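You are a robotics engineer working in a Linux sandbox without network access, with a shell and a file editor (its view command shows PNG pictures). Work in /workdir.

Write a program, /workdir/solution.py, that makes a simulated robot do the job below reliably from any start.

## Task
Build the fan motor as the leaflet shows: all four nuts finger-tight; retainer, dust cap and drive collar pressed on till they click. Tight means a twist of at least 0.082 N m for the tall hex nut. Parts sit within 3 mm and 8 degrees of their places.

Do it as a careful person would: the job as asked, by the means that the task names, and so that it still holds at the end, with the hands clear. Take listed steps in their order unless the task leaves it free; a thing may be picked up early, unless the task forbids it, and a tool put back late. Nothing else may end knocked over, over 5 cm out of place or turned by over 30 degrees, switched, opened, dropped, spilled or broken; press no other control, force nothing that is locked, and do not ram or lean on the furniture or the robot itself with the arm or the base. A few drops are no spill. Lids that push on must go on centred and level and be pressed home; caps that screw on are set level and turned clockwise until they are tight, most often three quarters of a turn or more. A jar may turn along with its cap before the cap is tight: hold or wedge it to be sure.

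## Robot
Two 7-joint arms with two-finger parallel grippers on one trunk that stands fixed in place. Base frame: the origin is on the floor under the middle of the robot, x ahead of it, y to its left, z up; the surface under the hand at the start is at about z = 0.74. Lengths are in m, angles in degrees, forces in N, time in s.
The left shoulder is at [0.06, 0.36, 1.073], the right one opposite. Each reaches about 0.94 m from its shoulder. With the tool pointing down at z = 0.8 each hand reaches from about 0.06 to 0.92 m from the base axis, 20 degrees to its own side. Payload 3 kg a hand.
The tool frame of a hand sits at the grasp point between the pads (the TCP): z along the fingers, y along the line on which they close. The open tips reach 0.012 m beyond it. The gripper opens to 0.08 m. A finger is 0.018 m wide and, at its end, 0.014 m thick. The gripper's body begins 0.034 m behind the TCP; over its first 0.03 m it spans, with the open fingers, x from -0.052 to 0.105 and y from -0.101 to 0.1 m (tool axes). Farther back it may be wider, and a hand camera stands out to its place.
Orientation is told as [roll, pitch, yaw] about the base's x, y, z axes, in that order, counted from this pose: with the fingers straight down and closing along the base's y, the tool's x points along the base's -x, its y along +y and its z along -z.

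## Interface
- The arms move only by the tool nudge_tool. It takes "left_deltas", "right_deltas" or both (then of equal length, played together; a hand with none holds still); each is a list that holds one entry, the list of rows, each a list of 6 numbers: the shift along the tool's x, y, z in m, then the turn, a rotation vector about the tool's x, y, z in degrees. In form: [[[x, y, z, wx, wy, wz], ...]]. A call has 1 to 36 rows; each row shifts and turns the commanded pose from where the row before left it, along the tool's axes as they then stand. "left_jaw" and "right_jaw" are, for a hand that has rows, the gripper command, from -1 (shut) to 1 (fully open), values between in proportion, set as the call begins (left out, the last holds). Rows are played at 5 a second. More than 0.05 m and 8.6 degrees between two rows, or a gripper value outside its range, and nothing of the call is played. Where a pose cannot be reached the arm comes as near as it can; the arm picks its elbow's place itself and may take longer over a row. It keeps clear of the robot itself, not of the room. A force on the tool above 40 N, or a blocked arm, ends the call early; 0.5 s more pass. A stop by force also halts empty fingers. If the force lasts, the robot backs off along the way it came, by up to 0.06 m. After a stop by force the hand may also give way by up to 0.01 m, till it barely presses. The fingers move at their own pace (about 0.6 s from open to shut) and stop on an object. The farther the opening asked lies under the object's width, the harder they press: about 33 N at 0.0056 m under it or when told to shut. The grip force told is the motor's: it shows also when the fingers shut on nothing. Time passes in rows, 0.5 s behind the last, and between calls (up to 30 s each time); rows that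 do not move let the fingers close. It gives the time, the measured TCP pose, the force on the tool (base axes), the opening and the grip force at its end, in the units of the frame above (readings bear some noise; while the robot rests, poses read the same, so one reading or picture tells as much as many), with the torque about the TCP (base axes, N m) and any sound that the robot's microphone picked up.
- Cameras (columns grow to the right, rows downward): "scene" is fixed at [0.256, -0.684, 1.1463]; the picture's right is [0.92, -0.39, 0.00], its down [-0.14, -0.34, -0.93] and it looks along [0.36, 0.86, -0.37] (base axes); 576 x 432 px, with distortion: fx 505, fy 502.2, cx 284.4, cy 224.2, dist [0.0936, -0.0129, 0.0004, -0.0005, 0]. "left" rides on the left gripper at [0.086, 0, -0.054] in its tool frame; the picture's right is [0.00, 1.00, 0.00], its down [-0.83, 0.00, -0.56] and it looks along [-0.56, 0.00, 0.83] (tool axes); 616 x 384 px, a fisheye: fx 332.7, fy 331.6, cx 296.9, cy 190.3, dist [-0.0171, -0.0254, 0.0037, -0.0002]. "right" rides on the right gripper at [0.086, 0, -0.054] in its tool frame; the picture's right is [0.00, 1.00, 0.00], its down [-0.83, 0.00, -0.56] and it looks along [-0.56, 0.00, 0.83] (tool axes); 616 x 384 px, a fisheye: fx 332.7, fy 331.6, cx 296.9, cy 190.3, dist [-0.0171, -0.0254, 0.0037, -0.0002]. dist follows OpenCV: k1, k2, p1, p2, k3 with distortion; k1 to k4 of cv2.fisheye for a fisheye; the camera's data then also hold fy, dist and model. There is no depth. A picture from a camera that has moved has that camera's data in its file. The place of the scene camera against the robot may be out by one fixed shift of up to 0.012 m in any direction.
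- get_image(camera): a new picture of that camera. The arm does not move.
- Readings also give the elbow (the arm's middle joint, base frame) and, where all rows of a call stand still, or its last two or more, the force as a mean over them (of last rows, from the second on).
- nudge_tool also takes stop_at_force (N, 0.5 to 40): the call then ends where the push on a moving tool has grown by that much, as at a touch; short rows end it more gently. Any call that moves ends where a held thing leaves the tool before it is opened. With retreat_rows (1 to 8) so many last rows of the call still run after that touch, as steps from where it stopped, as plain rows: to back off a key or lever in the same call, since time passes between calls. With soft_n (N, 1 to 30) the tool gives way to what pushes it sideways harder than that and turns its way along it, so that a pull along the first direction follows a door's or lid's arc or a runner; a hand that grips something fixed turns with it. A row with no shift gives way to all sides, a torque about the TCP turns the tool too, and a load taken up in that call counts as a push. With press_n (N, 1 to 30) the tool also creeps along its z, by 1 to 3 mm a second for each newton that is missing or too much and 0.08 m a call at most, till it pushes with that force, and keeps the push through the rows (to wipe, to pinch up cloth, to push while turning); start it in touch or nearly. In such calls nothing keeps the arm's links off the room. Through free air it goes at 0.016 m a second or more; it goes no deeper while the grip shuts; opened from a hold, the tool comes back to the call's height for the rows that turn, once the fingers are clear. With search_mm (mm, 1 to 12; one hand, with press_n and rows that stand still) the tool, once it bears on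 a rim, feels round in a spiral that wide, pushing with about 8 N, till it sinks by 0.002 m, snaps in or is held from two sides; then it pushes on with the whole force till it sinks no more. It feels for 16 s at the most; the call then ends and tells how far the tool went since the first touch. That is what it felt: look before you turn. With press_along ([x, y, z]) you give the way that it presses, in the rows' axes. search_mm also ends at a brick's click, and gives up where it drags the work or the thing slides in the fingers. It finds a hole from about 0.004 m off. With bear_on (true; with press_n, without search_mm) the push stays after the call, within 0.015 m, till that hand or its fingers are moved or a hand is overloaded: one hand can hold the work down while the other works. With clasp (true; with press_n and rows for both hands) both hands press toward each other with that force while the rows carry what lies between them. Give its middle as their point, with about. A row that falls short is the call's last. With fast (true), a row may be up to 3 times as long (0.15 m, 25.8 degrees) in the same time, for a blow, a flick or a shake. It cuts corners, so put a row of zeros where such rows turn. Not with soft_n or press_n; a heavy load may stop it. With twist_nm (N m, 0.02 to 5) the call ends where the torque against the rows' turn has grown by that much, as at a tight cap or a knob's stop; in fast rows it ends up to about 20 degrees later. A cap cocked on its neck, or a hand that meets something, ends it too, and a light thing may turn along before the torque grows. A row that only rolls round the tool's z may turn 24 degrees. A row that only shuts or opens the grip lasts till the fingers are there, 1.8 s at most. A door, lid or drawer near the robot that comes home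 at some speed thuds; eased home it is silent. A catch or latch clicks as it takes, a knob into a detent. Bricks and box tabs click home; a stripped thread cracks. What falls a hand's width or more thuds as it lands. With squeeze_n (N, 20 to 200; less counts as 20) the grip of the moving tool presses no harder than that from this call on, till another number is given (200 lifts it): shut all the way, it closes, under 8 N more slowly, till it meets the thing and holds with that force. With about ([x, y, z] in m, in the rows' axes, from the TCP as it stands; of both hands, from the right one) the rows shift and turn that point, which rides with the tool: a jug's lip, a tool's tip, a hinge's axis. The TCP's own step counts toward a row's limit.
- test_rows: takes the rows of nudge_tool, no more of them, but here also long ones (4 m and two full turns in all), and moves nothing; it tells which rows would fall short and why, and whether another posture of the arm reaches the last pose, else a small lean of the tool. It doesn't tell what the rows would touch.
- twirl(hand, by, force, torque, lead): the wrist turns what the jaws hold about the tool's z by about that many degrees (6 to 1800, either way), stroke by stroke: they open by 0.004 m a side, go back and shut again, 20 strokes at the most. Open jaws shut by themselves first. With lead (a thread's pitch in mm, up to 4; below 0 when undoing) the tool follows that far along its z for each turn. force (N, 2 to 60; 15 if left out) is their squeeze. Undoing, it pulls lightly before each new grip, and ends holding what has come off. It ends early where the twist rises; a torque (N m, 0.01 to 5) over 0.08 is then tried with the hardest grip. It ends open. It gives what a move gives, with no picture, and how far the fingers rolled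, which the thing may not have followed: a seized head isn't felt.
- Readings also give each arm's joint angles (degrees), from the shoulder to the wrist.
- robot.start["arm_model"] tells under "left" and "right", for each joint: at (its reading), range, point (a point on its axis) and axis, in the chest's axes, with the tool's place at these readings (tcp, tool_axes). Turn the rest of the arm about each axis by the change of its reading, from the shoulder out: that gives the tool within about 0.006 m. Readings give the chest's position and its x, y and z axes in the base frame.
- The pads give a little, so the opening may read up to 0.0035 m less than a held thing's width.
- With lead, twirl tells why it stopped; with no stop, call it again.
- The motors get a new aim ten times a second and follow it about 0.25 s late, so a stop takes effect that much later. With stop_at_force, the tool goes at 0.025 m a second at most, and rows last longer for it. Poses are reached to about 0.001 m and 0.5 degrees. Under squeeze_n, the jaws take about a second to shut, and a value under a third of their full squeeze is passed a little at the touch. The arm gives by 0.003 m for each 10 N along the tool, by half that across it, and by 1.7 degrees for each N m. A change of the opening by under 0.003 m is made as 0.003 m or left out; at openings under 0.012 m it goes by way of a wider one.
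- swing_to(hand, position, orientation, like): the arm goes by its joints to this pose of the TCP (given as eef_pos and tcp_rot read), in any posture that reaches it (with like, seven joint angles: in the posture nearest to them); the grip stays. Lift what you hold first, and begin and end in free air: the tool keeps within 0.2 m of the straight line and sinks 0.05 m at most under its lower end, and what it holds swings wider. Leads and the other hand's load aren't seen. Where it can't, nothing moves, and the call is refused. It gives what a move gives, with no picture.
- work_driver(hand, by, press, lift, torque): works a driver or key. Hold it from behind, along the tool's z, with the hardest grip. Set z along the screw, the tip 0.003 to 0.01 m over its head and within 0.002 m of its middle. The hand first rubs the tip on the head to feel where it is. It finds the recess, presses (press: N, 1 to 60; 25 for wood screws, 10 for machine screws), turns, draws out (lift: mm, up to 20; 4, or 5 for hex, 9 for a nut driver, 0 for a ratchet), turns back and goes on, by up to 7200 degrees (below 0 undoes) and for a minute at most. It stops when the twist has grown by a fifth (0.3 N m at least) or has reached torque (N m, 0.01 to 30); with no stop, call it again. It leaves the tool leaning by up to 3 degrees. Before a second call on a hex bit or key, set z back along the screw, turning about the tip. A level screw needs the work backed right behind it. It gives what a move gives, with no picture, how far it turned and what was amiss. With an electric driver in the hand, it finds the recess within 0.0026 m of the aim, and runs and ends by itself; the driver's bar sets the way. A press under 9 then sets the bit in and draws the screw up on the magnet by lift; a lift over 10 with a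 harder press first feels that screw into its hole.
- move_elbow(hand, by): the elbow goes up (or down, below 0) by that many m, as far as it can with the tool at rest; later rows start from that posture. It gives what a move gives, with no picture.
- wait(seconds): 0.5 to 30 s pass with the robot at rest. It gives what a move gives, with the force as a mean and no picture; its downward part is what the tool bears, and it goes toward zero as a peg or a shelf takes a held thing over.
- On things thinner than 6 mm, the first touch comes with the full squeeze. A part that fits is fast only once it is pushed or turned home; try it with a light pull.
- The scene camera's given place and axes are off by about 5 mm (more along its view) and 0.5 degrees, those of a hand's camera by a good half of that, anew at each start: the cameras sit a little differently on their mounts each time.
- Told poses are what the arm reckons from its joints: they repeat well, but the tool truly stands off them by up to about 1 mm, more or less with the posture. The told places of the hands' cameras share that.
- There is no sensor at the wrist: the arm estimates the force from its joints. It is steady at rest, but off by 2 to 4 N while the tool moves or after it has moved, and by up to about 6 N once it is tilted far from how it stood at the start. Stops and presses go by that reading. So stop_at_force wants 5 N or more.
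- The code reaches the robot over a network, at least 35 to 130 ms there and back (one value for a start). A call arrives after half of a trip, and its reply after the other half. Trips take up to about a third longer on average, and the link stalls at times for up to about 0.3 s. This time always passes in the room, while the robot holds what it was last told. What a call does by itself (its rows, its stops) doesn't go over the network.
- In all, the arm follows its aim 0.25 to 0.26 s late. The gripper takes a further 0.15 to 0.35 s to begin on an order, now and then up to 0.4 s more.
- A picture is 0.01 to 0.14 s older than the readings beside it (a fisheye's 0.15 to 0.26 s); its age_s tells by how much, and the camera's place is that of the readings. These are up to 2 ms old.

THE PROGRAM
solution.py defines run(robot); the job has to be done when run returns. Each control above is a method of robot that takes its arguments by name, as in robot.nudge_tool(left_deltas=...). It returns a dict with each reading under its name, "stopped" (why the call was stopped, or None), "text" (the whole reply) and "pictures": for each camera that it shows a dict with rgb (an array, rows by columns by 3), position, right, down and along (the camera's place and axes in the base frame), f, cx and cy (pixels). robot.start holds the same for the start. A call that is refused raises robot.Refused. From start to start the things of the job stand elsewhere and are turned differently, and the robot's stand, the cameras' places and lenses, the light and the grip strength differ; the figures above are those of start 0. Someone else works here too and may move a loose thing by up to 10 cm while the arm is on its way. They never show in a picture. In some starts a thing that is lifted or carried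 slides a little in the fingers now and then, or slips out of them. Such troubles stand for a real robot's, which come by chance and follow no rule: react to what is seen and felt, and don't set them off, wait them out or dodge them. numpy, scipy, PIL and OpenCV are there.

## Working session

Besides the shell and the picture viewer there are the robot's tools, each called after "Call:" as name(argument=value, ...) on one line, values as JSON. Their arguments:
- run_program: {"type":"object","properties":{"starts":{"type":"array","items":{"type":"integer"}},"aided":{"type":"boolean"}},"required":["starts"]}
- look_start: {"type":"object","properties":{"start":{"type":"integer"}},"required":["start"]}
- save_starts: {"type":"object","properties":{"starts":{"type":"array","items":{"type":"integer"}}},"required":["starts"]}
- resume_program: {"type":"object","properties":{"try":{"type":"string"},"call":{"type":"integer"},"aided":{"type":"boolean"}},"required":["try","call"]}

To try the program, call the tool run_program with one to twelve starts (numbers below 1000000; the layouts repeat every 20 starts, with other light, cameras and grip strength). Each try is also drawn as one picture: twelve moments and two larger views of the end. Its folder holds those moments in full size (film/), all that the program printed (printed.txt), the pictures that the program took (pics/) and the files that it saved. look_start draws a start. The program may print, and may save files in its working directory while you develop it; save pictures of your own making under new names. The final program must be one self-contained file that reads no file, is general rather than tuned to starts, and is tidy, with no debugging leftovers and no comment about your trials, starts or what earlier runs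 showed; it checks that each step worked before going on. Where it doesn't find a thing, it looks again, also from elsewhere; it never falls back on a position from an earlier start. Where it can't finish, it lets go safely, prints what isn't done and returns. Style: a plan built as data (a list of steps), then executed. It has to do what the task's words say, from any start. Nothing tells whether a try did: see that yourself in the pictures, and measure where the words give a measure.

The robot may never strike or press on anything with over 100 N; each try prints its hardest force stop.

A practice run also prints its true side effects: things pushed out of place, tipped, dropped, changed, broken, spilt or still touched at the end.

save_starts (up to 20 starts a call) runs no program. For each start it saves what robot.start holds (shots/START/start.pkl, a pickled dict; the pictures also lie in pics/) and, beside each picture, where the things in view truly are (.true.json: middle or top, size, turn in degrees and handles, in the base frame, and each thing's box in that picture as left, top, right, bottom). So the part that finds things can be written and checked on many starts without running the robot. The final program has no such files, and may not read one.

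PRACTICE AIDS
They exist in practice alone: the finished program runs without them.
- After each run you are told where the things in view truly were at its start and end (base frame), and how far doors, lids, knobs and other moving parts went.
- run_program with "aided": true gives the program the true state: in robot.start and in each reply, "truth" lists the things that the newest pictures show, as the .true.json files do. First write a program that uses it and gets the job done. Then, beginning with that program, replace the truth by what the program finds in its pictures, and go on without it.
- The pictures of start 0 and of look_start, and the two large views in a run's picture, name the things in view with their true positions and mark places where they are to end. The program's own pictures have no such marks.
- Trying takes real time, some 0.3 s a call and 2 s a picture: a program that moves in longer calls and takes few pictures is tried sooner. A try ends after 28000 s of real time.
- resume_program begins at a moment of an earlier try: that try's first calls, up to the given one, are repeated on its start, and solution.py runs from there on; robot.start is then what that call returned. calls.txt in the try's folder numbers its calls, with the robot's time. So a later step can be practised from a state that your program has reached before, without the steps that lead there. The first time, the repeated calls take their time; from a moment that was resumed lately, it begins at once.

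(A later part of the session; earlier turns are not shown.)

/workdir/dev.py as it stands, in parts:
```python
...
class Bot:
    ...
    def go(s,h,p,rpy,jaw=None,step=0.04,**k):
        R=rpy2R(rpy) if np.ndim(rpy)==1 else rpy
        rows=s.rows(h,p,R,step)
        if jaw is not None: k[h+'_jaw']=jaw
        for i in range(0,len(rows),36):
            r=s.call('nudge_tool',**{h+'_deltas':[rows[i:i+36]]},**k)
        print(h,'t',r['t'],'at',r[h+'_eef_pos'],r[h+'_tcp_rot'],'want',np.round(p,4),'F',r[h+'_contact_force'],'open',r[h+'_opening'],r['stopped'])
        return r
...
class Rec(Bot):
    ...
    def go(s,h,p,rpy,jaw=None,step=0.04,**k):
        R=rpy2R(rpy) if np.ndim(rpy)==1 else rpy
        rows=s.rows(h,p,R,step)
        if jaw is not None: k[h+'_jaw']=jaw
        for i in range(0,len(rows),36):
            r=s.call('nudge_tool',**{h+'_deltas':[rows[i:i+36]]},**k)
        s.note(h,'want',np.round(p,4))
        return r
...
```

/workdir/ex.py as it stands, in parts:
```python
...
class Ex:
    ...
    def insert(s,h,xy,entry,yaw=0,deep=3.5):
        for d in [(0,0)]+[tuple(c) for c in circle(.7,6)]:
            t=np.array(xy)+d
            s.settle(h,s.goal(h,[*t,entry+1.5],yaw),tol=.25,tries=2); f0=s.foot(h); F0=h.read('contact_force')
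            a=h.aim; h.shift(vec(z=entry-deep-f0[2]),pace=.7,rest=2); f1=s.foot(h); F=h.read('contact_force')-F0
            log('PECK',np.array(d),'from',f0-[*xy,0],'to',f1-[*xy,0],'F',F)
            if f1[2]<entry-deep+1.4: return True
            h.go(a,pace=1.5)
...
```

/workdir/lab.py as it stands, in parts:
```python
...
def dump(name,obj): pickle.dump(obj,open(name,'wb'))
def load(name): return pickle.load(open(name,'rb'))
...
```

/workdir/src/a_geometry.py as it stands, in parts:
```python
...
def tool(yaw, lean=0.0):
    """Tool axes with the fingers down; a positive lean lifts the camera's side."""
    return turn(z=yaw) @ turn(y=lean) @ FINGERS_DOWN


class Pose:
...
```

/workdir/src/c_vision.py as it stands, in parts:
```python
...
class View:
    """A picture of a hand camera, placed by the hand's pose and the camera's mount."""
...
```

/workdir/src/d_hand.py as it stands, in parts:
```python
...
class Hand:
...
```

View /workdir/v/t.png

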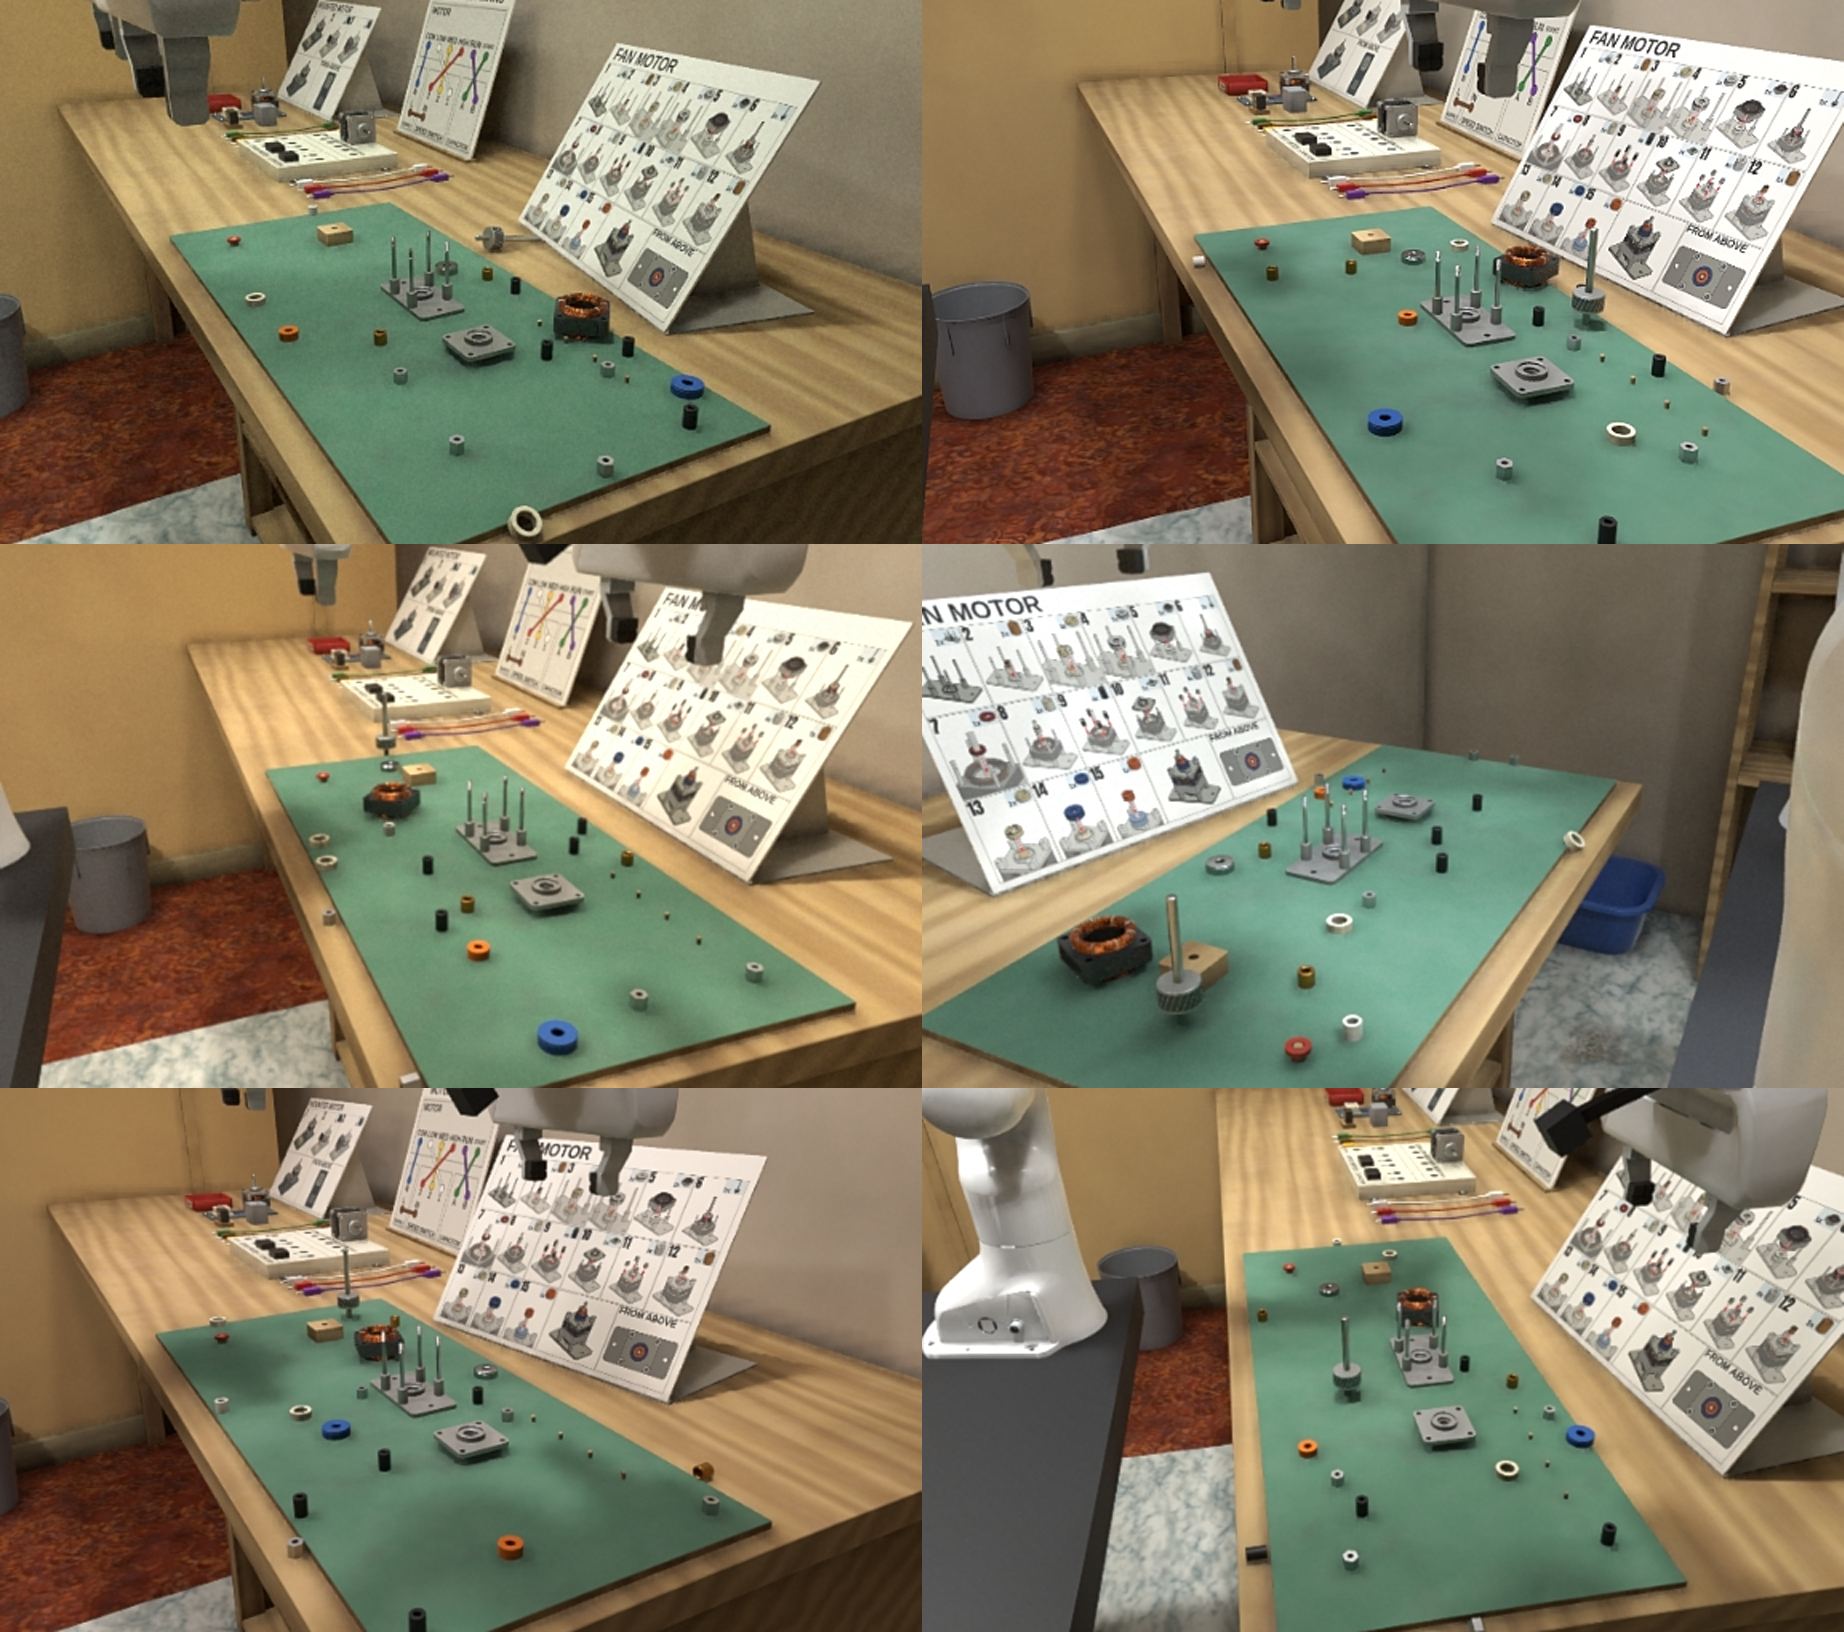

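```bash
cd /workdir && cat > solution.py <<'E'
import sys
sys.path.insert(0,'/workdir')
from lab import *
def run(robot):
    H={n:Hand(robot,n) for n in('left','right')}; views=[]; truth=[robot.start.get('truth')]
    for name,ys in (('left',(110,280,450)),('right',(-60,-230,-400))):
        h=H[name]
        for k,y in enumerate(ys):
            for x,lean in ((380,20),(520,20),(640,10))[::1 if k%2 else -1]:
                h.go(Pose([x,y,900],tool(0,lean)),rest=2,opening=80)
                r=robot.get_image(camera=name); views.append(View(r['pictures'][name],h)); truth.append(r.get('truth'))
        h.go(Pose([450,480 if name=='left' else -400,1000],tool(0)))
    t=robot.test_rows(right_deltas=[[[-.5,0,0,0,0,0],[0,0,0,0,0,170]]]); t2=robot.test_rows(right_deltas=[[[-.05,0,0,0,0,0]]])
    dump('survey.pkl',dict(views=views,truth=truth,t=t,t2=t2))
E
```

```text
(no output)
```

Call:
run_program(starts=[2,3,11,12,14,18,19,0], aided=true)

```text
start 2: the program ran to its end; ended at 42 s after 40 calls; force stops 0; side effects: none; picture: runs/022_start2/film.png
truly, at the start (base frame, m): bronze bush middle [0.789, -0.034, 0.755], turned -96.0 degrees; felt ring middle [0.514, 0.035, 0.752], turned -98.0 degrees; bronze bush middle [0.597, -0.133, 0.755], turned 33.0 degrees; felt ring middle [0.568, -0.447, 0.749], turned -73.0 degrees; wound stator middle [0.8, -0.211, 0.765], turned 140.0 degrees; motor rotor middle [0.889, 0.072, 0.753], turned 85.0 degrees; thrust washer middle [0.547, 0.25, 0.757], turned -90.0 degrees; shaft spacer middle [0.693, 0.335, 0.755], turned -144.0 degrees; front end bell middle [0.677, -0.2, 0.762], turned -90.0 degrees; stud sleeve middle [0.795, -0.089, 0.757], turned -52.0 degrees; stud sleeve middle [0.805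, -0.281, 0.757], turned -158.0 degrees; stud sleeve middle [0.729, -0.247, 0.757], turned 16.0 degrees; stud sleeve middle [0.763, -0.409, 0.757], turned 12.0 degrees; bush retainer middle [0.756, 0.013, 0.753], turned -131.0 degrees; tall hex nut middle [0.657, -0.427, 0.754], turned -109.0 degrees; tall hex nut middle [0.57, -0.345, 0.754], turned 31.0 degrees
truly, at the end (base frame, m): bronze bush middle [0.789, -0.034, 0.755], turned -96.0 degrees; felt ring middle [0.514, 0.035, 0.752], turned -98.0 degrees; bronze bush middle [0.597, -0.133, 0.755], turned 33.0 degrees; felt ring middle [0.568, -0.447, 0.749], turned -73.0 degrees; wound stator middle [0.8, -0.211, 0.765], turned 140.0 degrees; motor rotor middle [0.889, 0.072, 0.753], turned 85.0 degrees; thrust washer middle [0.547, 0.25, 0.757], turned -90.0 degrees; shaft spacer middle [0.693, 0.335, 0.755], turned -144.0 degrees; front end bell middle [0.677, -0.2, 0.762], turned -90.0 degrees; stud sleeve middle [0.795, -0.089, 0.757], turned -52.0 degrees; stud sleeve middle [0.805, -0.281, 0.757], turned -158.0 degrees; stud sleeve middle [0.729, -0.247, 0.757], turned 16.0 degrees; stud sleeve middle [0.763, -0.409, 0.757], turned 12.0 degrees; bush retainer middle [0.756, 0.013, 0.753], turned -131.0 degrees; tall hex nut middle [0.657, -0.427, 0.754], turned -109.0 degrees; tall hex nut middle [0.57, -0.345, 0.754], turned 31.0 degrees

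start 3: the program ran to its end; ended at 39 s after 40 calls; force stops 0; side effects: none; picture: runs/022_start3/film.png
truly, at the start (base frame, m): bronze bush middle [0.531, 0.345, 0.755], turned -117.0 degrees; felt ring middle [0.782, 0.357, 0.752], turned -28.0 degrees; bronze bush middle [0.624, 0.33, 0.755], turned -102.0 degrees; felt ring middle [0.699, -0.105, 0.752], turned -1.0 degrees; wound stator middle [0.806, 0.232, 0.765], turned -155.0 degrees; motor rotor middle [0.801, 0.098, 0.801], turned 44.0 degrees; thrust washer middle [0.547, 0.45, 0.757], turned -90.0 degrees; shaft spacer middle [0.462, 0.437, 0.746], turned -95.0 degrees; front end bell middle [0.677, 0.0, 0.762], turned -90.0 degrees; stud sleeve middle [0.841, 0.169, 0.749], turned -65.0 degrees; stud sleeve middle [0.754, 0.116, 0.757], turned 31.0 degrees; stud sleeve middle [0.799, -0.022, 0.757], turned 122.0 degrees; stud sleeve middle [0.609, -0.215, 0.757], turned -136.0 degrees; bush retainer middle [0.709, 0.338, 0.753], turned 166.0 degrees; tall hex nut middle [0.584, -0.118, 0.754], turned -31.0 degrees; tall hex nut middle [0.841, -0.058, 0.746], turned 37.0 degrees
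truly, at the end (base frame, m): bronze bush middle [0.531, 0.345, 0.755], turned -117.0 degrees; felt ring middle [0.782, 0.357, 0.752], turned -28.0 degrees; bronze bush middle [0.624, 0.33, 0.755], turned -102.0 degrees; felt ring middle [0.699, -0.105, 0.752], turned -1.0 degrees; wound stator middle [0.806, 0.232, 0.765], turned -155.0 degrees; motor rotor middle [0.801, 0.098, 0.801], turned 44.0 degrees; thrust washer middle [0.547, 0.45, 0.757], turned -90.0 degrees; shaft spacer middle [0.462, 0.437, 0.746], turned -95.0 degrees; front end bell middle [0.677, 0.0, 0.762], turned -90.0 degrees; stud sleeve middle [0.841, 0.169, 0.749], turned -65.0 degrees; stud sleeve middle [0.754, 0.116, 0.757], turned 31.0 degrees; stud sleeve middle [0.799, -0.022, 0.757], turned 122.0 degrees; stud sleeve middle [0.609, -0.215, 0.757], turned -136.0 degrees; bush retainer middle [0.709, 0.338, 0.753], turned 166.0 degrees; tall hex nut middle [0.584, -0.118, 0.754], turned -31.0 degrees; tall hex nut middle [0.841, -0.058, 0.746], turned 37.0 degrees

start 11: the program ran to its end; ended at 39 s after 40 calls; force stops 0; side effects: none; picture: runs/022_start11/film.png
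truly, at the start (base frame, m): bronze bush middle [0.75, 0.044, 0.755], turned -38.0 degrees; felt ring middle [0.438, 0.16, 0.752], turned 46.0 degrees; bronze bush middle [0.545, 0.009, 0.755], turned 132.0 degrees; felt ring middle [0.444, 0.224, 0.752], turned -80.0 degrees; wound stator middle [0.554, 0.293, 0.765], turned -134.0 degrees; motor rotor middle [0.622, 0.552, 0.793], turned 52.0 degrees; thrust washer middle [0.497, 0.45, 0.757], turned -90.0 degrees; shaft spacer middle [0.529, 0.224, 0.755], turned 133.0 degrees; front end bell middle [0.627, 0.0, 0.762], turned -90.0 degrees; stud sleeve middle [0.748, 0.14, 0.757], turned -23.0 degrees; stud sleeve middle [0.509, -0.016, 0.757], turned 99.0 degrees; stud sleeve middle [0.71, 0.092, 0.757], turned 66.0 degrees; stud sleeve middle [0.537, 0.104, 0.757], turned -10.0 degrees; bush retainer middle [0.603, 0.468, 0.753], turned -88.0 degrees; tall hex nut middle [0.416, -0.204, 0.746], turned 92.0 degrees; tall hex nut middle [0.612, -0.187, 0.754], turned -4.0 degrees
truly, at the end (base frame, m): bronze bush middle [0.75, 0.044, 0.755], turned -38.0 degrees; felt ring middle [0.438, 0.16, 0.752], turned 46.0 degrees; bronze bush middle [0.545, 0.009, 0.755], turned 132.0 degrees; felt ring middle [0.444, 0.224, 0.752], turned -80.0 degrees; wound stator middle [0.554, 0.293, 0.765], turned -134.0 degrees; motor rotor middle [0.622, 0.552, 0.793], turned 52.0 degrees; thrust washer middle [0.497, 0.45, 0.757], turned -90.0 degrees; shaft spacer middle [0.529, 0.224, 0.755], turned 133.0 degrees; front end bell middle [0.627, 0.0, 0.762], turned -90.0 degrees; stud sleeve middle [0.748, 0.14, 0.757], turned -23.0 degrees; stud sleeve middle [0.509, -0.016, 0.757], turned 99.0 degrees; stud sleeve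 middle [0.71, 0.092, 0.757], turned 66.0 degrees; stud sleeve middle [0.537, 0.104, 0.757], turned -10.0 degrees; bush retainer middle [0.603, 0.468, 0.753], turned -88.0 degrees; tall hex nut middle [0.416, -0.204, 0.746], turned 92.0 degrees; tall hex nut middle [0.612, -0.187, 0.754], turned -4.0 degrees

start 12: the program ran to its end; ended at 40 s after 40 calls; force stops 0; side effects: none; picture: runs/022_start12/film.png
truly, at the start (base frame, m): bronze bush middle [0.44, 0.219, 0.755], turned -179.0 degrees; felt ring middle [0.461, 0.128, 0.752], turned 6.0 degrees; bronze bush middle [0.608, 0.029, 0.755], turned -106.0 degrees; felt ring middle [0.323, -0.157, 0.75], turned 66.0 degrees; wound stator middle [0.602, 0.269, 0.765], turned -112.0 degrees; motor rotor middle [0.496, 0.304, 0.801], turned 150.0 degrees; thrust washer middle [0.397, 0.3, 0.757], turned -90.0 degrees; shaft spacer middle [0.375, 0.261, 0.755], turned 57.0 degrees; front end bell middle [0.527, -0.15, 0.762], turned -90.0 degrees; stud sleeve middle [0.425, -0.024, 0.757], turned -156.0 degrees; stud sleeve middle [0.458, -0.087, 0.757], turned -38.0 degrees; stud sleeve middle [0.65, -0.048, 0.757], turned -165.0 degrees; stud sleeve middle [0.454, -0.202, 0.757], turned 8.0 degrees; bush retainer middle [0.631, 0.077, 0.753], turned 70.0 degrees; tall hex nut middle [0.457, 0.077, 0.754], turned -47.0 degrees; tall hex nut middle [0.529, -0.384, 0.754], turned 65.0 degrees
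truly, at the end (base frame, m): bronze bush middle [0.44, 0.219, 0.755], turned -179.0 degrees; felt ring middle [0.461, 0.128, 0.752], turned 6.0 degrees; bronze bush middle [0.608, 0.029, 0.755], turned -106.0 degrees; felt ring middle [0.323, -0.157, 0.75], turned 66.0 degrees; wound stator middle [0.602, 0.269, 0.765], turned -112.0 degrees; motor rotor middle [0.496, 0.304, 0.801], turned 150.0 degrees; thrust washer middle [0.397, 0.3, 0.757], turned -90.0 degrees; shaft spacer middle [0.375, 0.261, 0.755], turned 57.0 degrees; front end bell middle [0.527, -0.15, 0.762], turned -90.0 degrees; stud sleeve middle [0.425, -0.024, 0.757], turned -156.0 degrees; stud sleeve middle [0.458, -0.087, 0.757], turned -38.0 degrees; stud sleeve middle [0.65, -0.048, 0.757], turned -165.0 degrees; stud sleeve middle [0.454, -0.202, 0.757], turned 8.0 degrees; bush retainer middle [0.631, 0.077, 0.753], turned 70.0 degrees; tall hex nut middle [0.457, 0.077, 0.754], turned -47.0 degrees; tall hex nut middle [0.529, -0.384, 0.754], turned 65.0 degrees

start 14: the program ran to its end; ended at 37 s after 40 calls; force stops 0; side effects: none; picture: runs/022_start14/film.png
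truly, at the start (base frame, m): bronze bush middle [0.733, 0.295, 0.755], turned -11.0 degrees; felt ring middle [0.513, 0.434, 0.752], turned 104.0 degrees; bronze bush middle [0.793, -0.248, 0.746], turned -84.0 degrees; felt ring middle [0.506, 0.059, 0.752], turned 61.0 degrees; wound stator middle [0.662, 0.195, 0.765], turned -105.0 degrees; motor rotor middle [0.69, 0.365, 0.801], turned -112.0 degrees; thrust washer middle [0.497, 0.35, 0.757], turned -90.0 degrees; shaft spacer middle [0.437, 0.119, 0.755], turned 102.0 degrees; front end bell middle [0.627, -0.1, 0.762], turned -90.0 degrees; stud sleeve middle [0.534, -0.096, 0.757], turned -30.0 degrees; stud sleeve middle [0.438, -0.134, 0.757], turned -87.0 degrees; stud sleeve middle [0.454, -0.321, 0.757], turned 148.0 degrees; stud sleeve middle [0.691, -0.008, 0.757], turned -40.0 degrees; bush retainer middle [0.743, 0.059, 0.753], turned -107.0 degrees; tall hex nut middle [0.695, -0.063, 0.754], turned 36.0 degrees; tall hex nut middle [0.742, -0.305, 0.754], turned -70.0 degrees
truly, at the end (base frame, m): bronze bush middle [0.733, 0.295, 0.755], turned -11.0 degrees; felt ring middle [0.513, 0.434, 0.752], turned 104.0 degrees; bronze bush middle [0.793, -0.248, 0.746], turned -84.0 degrees; felt ring middle [0.506, 0.059, 0.752], turned 61.0 degrees; wound stator middle [0.662, 0.195, 0.765], turned -105.0 degrees; motor rotor middle [0.69, 0.365, 0.801], turned -112.0 degrees; thrust washer middle [0.497, 0.35, 0.757], turned -90.0 degrees; shaft spacer middle [0.437, 0.119, 0.755], turned 102.0 degrees; front end bell middle [0.627, -0.1, 0.762], turned -90.0 degrees; stud sleeve middle [0.534, -0.096, 0.757], turned -30.0 degrees; stud sleeve middle [0.438, -0.134, 0.757], turned -87.0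 degrees; stud sleeve middle [0.454, -0.321, 0.757], turned 148.0 degrees; stud sleeve middle [0.691, -0.008, 0.757], turned -40.0 degrees; bush retainer middle [0.743, 0.059, 0.753], turned -107.0 degrees; tall hex nut middle [0.695, -0.063, 0.754], turned 36.0 degrees; tall hex nut middle [0.742, -0.305, 0.754], turned -70.0 degrees

start 18: the program ran to its end; ended at 38 s after 40 calls; force stops 0; side effects: none; picture: runs/022_start18/film.png
truly, at the start (base frame, m): bronze bush middle [0.632, 0.073, 0.755], turned -100.0 degrees; felt ring middle [0.563, 0.472, 0.752], turned -40.0 degrees; bronze bush middle [0.346, 0.3, 0.755], turned -73.0 degrees; felt ring middle [0.572, -0.08, 0.752], turned 28.0 degrees; wound stator middle [0.56, 0.264, 0.765], turned 77.0 degrees; motor rotor middle [0.434, 0.093, 0.801], turned -9.0 degrees; thrust washer middle [0.397, 0.45, 0.757], turned -90.0 degrees; shaft spacer middle [0.487, 0.549, 0.747], turned -138.0 degrees; front end bell middle [0.527, 0.0, 0.762], turned -90.0 degrees; stud sleeve middle [0.315, -0.136, 0.746], turned -90.0 degrees; stud sleeve middle [0.63, -0.186, 0.757], turned 165.0 degrees; stud sleeve middle [0.586, 0.119, 0.757], turned -29.0 degrees; stud sleeve middle [0.417, -0.108, 0.757], turned -142.0 degrees; bush retainer middle [0.449, 0.366, 0.753], turned -12.0 degrees; tall hex nut middle [0.486, -0.254, 0.746], turned -5.0 degrees; tall hex nut middle [0.4, -0.06, 0.754], turned 105.0 degrees
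truly, at the end (base frame, m): bronze bush middle [0.632, 0.073, 0.755], turned -100.0 degrees; felt ring middle [0.563, 0.472, 0.752], turned -40.0 degrees; bronze bush middle [0.346, 0.3, 0.755], turned -73.0 degrees; felt ring middle [0.572, -0.08, 0.752], turned 28.0 degrees; wound stator middle [0.56, 0.264, 0.765], turned 77.0 degrees; motor rotor middle [0.434, 0.093, 0.801], turned -9.0 degrees; thrust washer middle [0.397, 0.45, 0.757], turned -90.0 degrees; shaft spacer middle [0.487, 0.549, 0.747], turned -138.0 degrees; front end bell middle [0.527, 0.0, 0.762], turned -90.0 degrees; stud sleeve middle [0.315, -0.136, 0.746], turned -90.0 degrees; stud sleeve middle [0.63, -0.186, 0.757], turned 165.0 degrees; stud sleeve middle [0.586, 0.119, 0.757], turned -29.0 degrees; stud sleeve middle [0.417, -0.108, 0.757], turned -142.0 degrees; bush retainer middle [0.449, 0.366, 0.753], turned -12.0 degrees; tall hex nut middle [0.486, -0.254, 0.746], turned -5.0 degrees; tall hex nut middle [0.4, -0.06, 0.754], turned 105.0 degrees

start 19: the program ran to its end; ended at 37 s after 40 calls; force stops 0; side effects: none; picture: runs/022_start19/film.png
truly, at the start (base frame, m): bronze bush middle [0.571, 0.089, 0.755], turned -145.0 degrees; felt ring middle [0.711, 0.35, 0.752], turned 82.0 degrees; bronze bush middle [0.535, 0.249, 0.755], turned -95.0 degrees; felt ring middle [0.423, 0.208, 0.751], turned -119.0 degrees; wound stator middle [0.441, 0.131, 0.765], turned -21.0 degrees; motor rotor middle [0.463, 0.515, 0.801], turned -43.0 degrees; thrust washer middle [0.497, 0.45, 0.757], turned -90.0 degrees; shaft spacer middle [0.657, 0.391, 0.755], turned 18.0 degrees; front end bell middle [0.627, 0.0, 0.762], turned -90.0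 degrees; stud sleeve middle [0.465, 0.023, 0.757], turned -113.0 degrees; stud sleeve middle [0.663, -0.188, 0.757], turned 129.0 degrees; stud sleeve middle [0.767, 0.089, 0.757], turned -54.0 degrees; stud sleeve middle [0.56, -0.143, 0.757], turned 135.0 degrees; bush retainer middle [0.455, 0.342, 0.753], turned -51.0 degrees; tall hex nut middle [0.791, -0.033, 0.746], turned -62.0 degrees; tall hex nut middle [0.714, 0.169, 0.754], turned 155.0 degrees
truly, at the end (base frame, m): bronze bush middle [0.571, 0.089, 0.755], turned -145.0 degrees; felt ring middle [0.711, 0.35, 0.752], turned 82.0 degrees; bronze bush middle [0.535, 0.249, 0.755], turned -95.0 degrees; felt ring middle [0.423, 0.208, 0.751], turned -119.0 degrees; wound stator middle [0.441, 0.131, 0.765], turned -21.0 degrees; motor rotor middle [0.463, 0.515, 0.801], turned -43.0 degrees; thrust washer middle [0.497, 0.45, 0.757], turned -90.0 degrees; shaft spacer middle [0.657, 0.391, 0.755], turned 18.0 degrees; front end bell middle [0.627, 0.0, 0.762], turned -90.0 degrees; stud sleeve middle [0.465, 0.023, 0.757], turned -113.0 degrees; stud sleeve middle [0.663, -0.188, 0.757], turned 129.0 degrees; stud sleeve middle [0.767, 0.089, 0.757], turned -54.0 degrees; stud sleeve middle [0.56, -0.143, 0.757], turned 135.0 degrees; bush retainer middle [0.455, 0.342, 0.753], turned -51.0 degrees; tall hex nut middle [0.791, -0.033, 0.746], turned -62.0 degrees; tall hex nut middle [0.714, 0.169, 0.754], turned 155.0 degrees

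start 0: the program ran to its end; ended at 41 s after 40 calls; force stops 0; side effects: none; picture: runs/022_start0/film.png
truly, at the start (base frame, m): bronze bush middle [0.531, 0.106, 0.755], turned -109.0 degrees; felt ring middle [0.57, 0.469, 0.752], turned 71.0 degrees; bronze bush middle [0.652, -0.132, 0.755], turned -32.0 degrees; felt ring middle [0.536, 0.0, 0.752], turned -35.0 degrees; wound stator middle [0.479, 0.18, 0.765], turned 153.0 degrees; motor rotor middle [0.742, 0.182, 0.801], turned 45.0 degrees; thrust washer middle [0.497, 0.4, 0.757], turned -90.0 degrees; shaft spacer middle [0.642, 0.199, 0.755], turned -176.0 degrees; front end bell middle [0.627, -0.05, 0.762], turned -90.0 degrees; stud sleeve middle [0.673, 0.007, 0.757], turned -103.0 degrees; stud sleeve middle [0.428, 0.006, 0.757], turned -77.0 degrees; stud sleeve middle [0.567, -0.216, 0.757], turned 98.0 degrees; stud sleeve middle [0.702, 0.105, 0.757], turned -39.0 degrees; bush retainer middle [0.585, 0.312, 0.753], turned 135.0 degrees; tall hex nut middle [0.599, -0.249, 0.754], turned -146.0 degrees; tall hex nut middle [0.533, -0.19, 0.754], turned 160.0 degrees
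truly, at the end (base frame, m): bronze bush middle [0.531, 0.106, 0.755], turned -109.0 degrees; felt ring middle [0.57, 0.469, 0.752], turned 71.0 degrees; bronze bush middle [0.652, -0.132, 0.755], turned -32.0 degrees; felt ring middle [0.536, 0.0, 0.752], turned -35.0 degrees; wound stator middle [0.479, 0.18, 0.765], turned 153.0 degrees; motor rotor middle [0.742, 0.182, 0.801], turned 45.0 degrees; thrust washer middle [0.497, 0.4, 0.757], turned -90.0 degrees; shaft spacer middle [0.642, 0.199, 0.755], turned -176.0 degrees; front end bell middle [0.627, -0.05, 0.762], turned -90.0 degrees; stud sleeve middle [0.673, 0.007, 0.757], turned -103.0 degrees; stud sleeve middle [0.428, 0.006, 0.757], turned -77.0 degrees; stud sleeve middle [0.567, -0.216, 0.757], turned 98.0 degrees; stud sleeve middle [0.702, 0.105, 0.757], turned -39.0 degrees; bush retainer middle [0.585, 0.312, 0.753], turned 135.0 degrees; tall hex nut middle [0.599, -0.249, 0.754], turned -146.0 degrees; tall hex nut middle [0.533, -0.19, 0.754], turned 160.0 degrees
```

```bash
cd /workdir && ls runs | tail -9
```

```text
021_start0
022_start0
022_start11
022_start12
022_start14
022_start18
022_start19
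022_start2
022_start3
```

```bash
cd /workdir && python - <<'E'
from lab import *
d=load('runs/022_start2/survey.pkl')
print({k:v for k,v in d['t'].items() if k!='truth'}); print({k:v for k,v in d['t2'].items() if k!='truth'})
V=d['views']; ims=[np.ascontiguousarray(v.rgb[::-1,::-1] if 0 else v.rgb) for v in V]
sel=[0,1,2,3,6,8,9,11,12,15,16,17]
cv2.imwrite('v/t.png',np.vstack([np.hstack([ims[i] for i in sel[k:k+3]]) for k in range(0,12,3)])[:,:,::-1])
print(d['truth'][1] if not isinstance(d['truth'][1],dict) else str(d['truth'][1])[:500])
E
```

```text
{'stopped': None, 'text': 'right hand would fall short: row 1, 2 (row 1: the arm is stretched; short by 0.097 m and 0.0 degrees; no clear posture reaches the last pose from here)', 'right hand would fall short': 'row 1, 2 (row 1: the arm is stretched; short by 0.097 m and 0.0 degrees; no clear posture reaches the last pose from here)', 'pictures': {}}
{'stopped': None, 'text': 'every row is in reach', 'every row is in reach': '', 'pictures': {}}
[{'name': 'bronze bush', 'centre': [0.789, -0.034, 0.755], 'size': [0.014, 0.014, 0.014], 'yaw': -96.0, 'tilt': 0, 'foot_top_z': [0.748, 0.762]}, {'name': 'felt ring', 'centre': [0.514, 0.035, 0.752], 'size': [0.023, 0.023, 0.009], 'yaw': -98.0, 'tilt': 0, 'foot_top_z': [0.748, 0.757]}, {'name': 'bronze bush', 'centre': [0.597, -0.133, 0.755], 'size': [0.014, 0.014, 0.014], 'yaw': 33.0, 'tilt': 0, 'foot_top_z': [0.748, 0.762]}, {'name': 'felt ring', 'centre': [0.568, -0.447, 0.749], 'size': [0.023, 0.023, 0.009], 'yaw': -73.0, 'tilt': 28, 'foot_top_z': [0.739, 0.76]}, {'name': 'wound stator', 'centre': [0.8, -0.211, 0.765], 'size': [0.058, 0.058, 0.034], 'yaw': 140.0, 'tilt': 0, 'foot_top_z': [0.748, 0.782]}, {'name': 'motor rotor', 'centre': [0.889, 0.072, 0.753], 'size': [0.033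, 0.033, 0.107], 'yaw': 85.0, 'tilt': 100, 'foot_top_z': [0.726, 0.78]}, {'name': 'thrust washer', 'centre': [0.547, 0.25, 0.757], 'size': [0.019, 0.019, 0.004], 'yaw': -90.0, 'tilt': 0, 'foot_top_z': [0.755, 0.759]}, {'name': 'shaft spacer', 'centre': [0.693, 0.335, 0.755], 'size': [0.014, 0.014, 0.014], 'yaw': -144.0, 'tilt': 0, 'foot_top_z': [0.748, 0.761]}, {'name': 'front end bell', 'centre': [0.677, -0.2, 0.762], 'size': [0.058, 0.058, 0.012], 'yaw': -90.0, 'tilt': 0, 'foot_top_z': [0.756, 0.767]}, {'name': 'stud sleeve', 'centre': [0.795, -0.089, 0.757], 'size': [0.012, 0.012, 0.019], 'yaw': -52.0, 'tilt': 0, 'foot_top_z': [0.748, 0.767]}, {'name': 'stud sleeve', 'centre': [0.805, -0.281, 0.757], 'size': [0.012, 0.012, 0.019], 'yaw': -158.0, 'tilt': 0, 'foot_top_z': [0.748, 0.767]}, {'name': 'stud sleeve', 'centre': [0.729, -0.247, 0.757], 'size': [0.012, 0.012, 0.019], 'yaw': 16.0, 'tilt': 0, 'foot_top_z': [0.748, 0.767]}, {'name': 'stud sleeve', 'centre': [0.763, -0.409, 0.757], 'size': [0.012, 0.012, 0.019], 'yaw': 12.0, 'tilt': 0, 'foot_top_z': [0.748, 0.767]}, {'name': 'bush retainer', 'centre': [0.756, 0.013, 0.753], 'size': [0.03, 0.03, 0.01], 'yaw': -131.0, 'tilt': 0, 'foot_top_z': [0.748, 0.758]}, {'name': 'tall hex nut', 'centre': [0.657, -0.427, 0.754], 'size': [0.012, 0.014, 0.012], 'yaw': -109.0, 'tilt': 0, 'foot_top_z': [0.748, 0.76]}, {'name': 'tall hex nut', 'centre': [0.57, -0.345, 0.754], 'size': [0.012, 0.014, 0.012], 'yaw': 31.0, 'tilt': 0, 'foot_top_z': [0.748, 0.76]}]
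```

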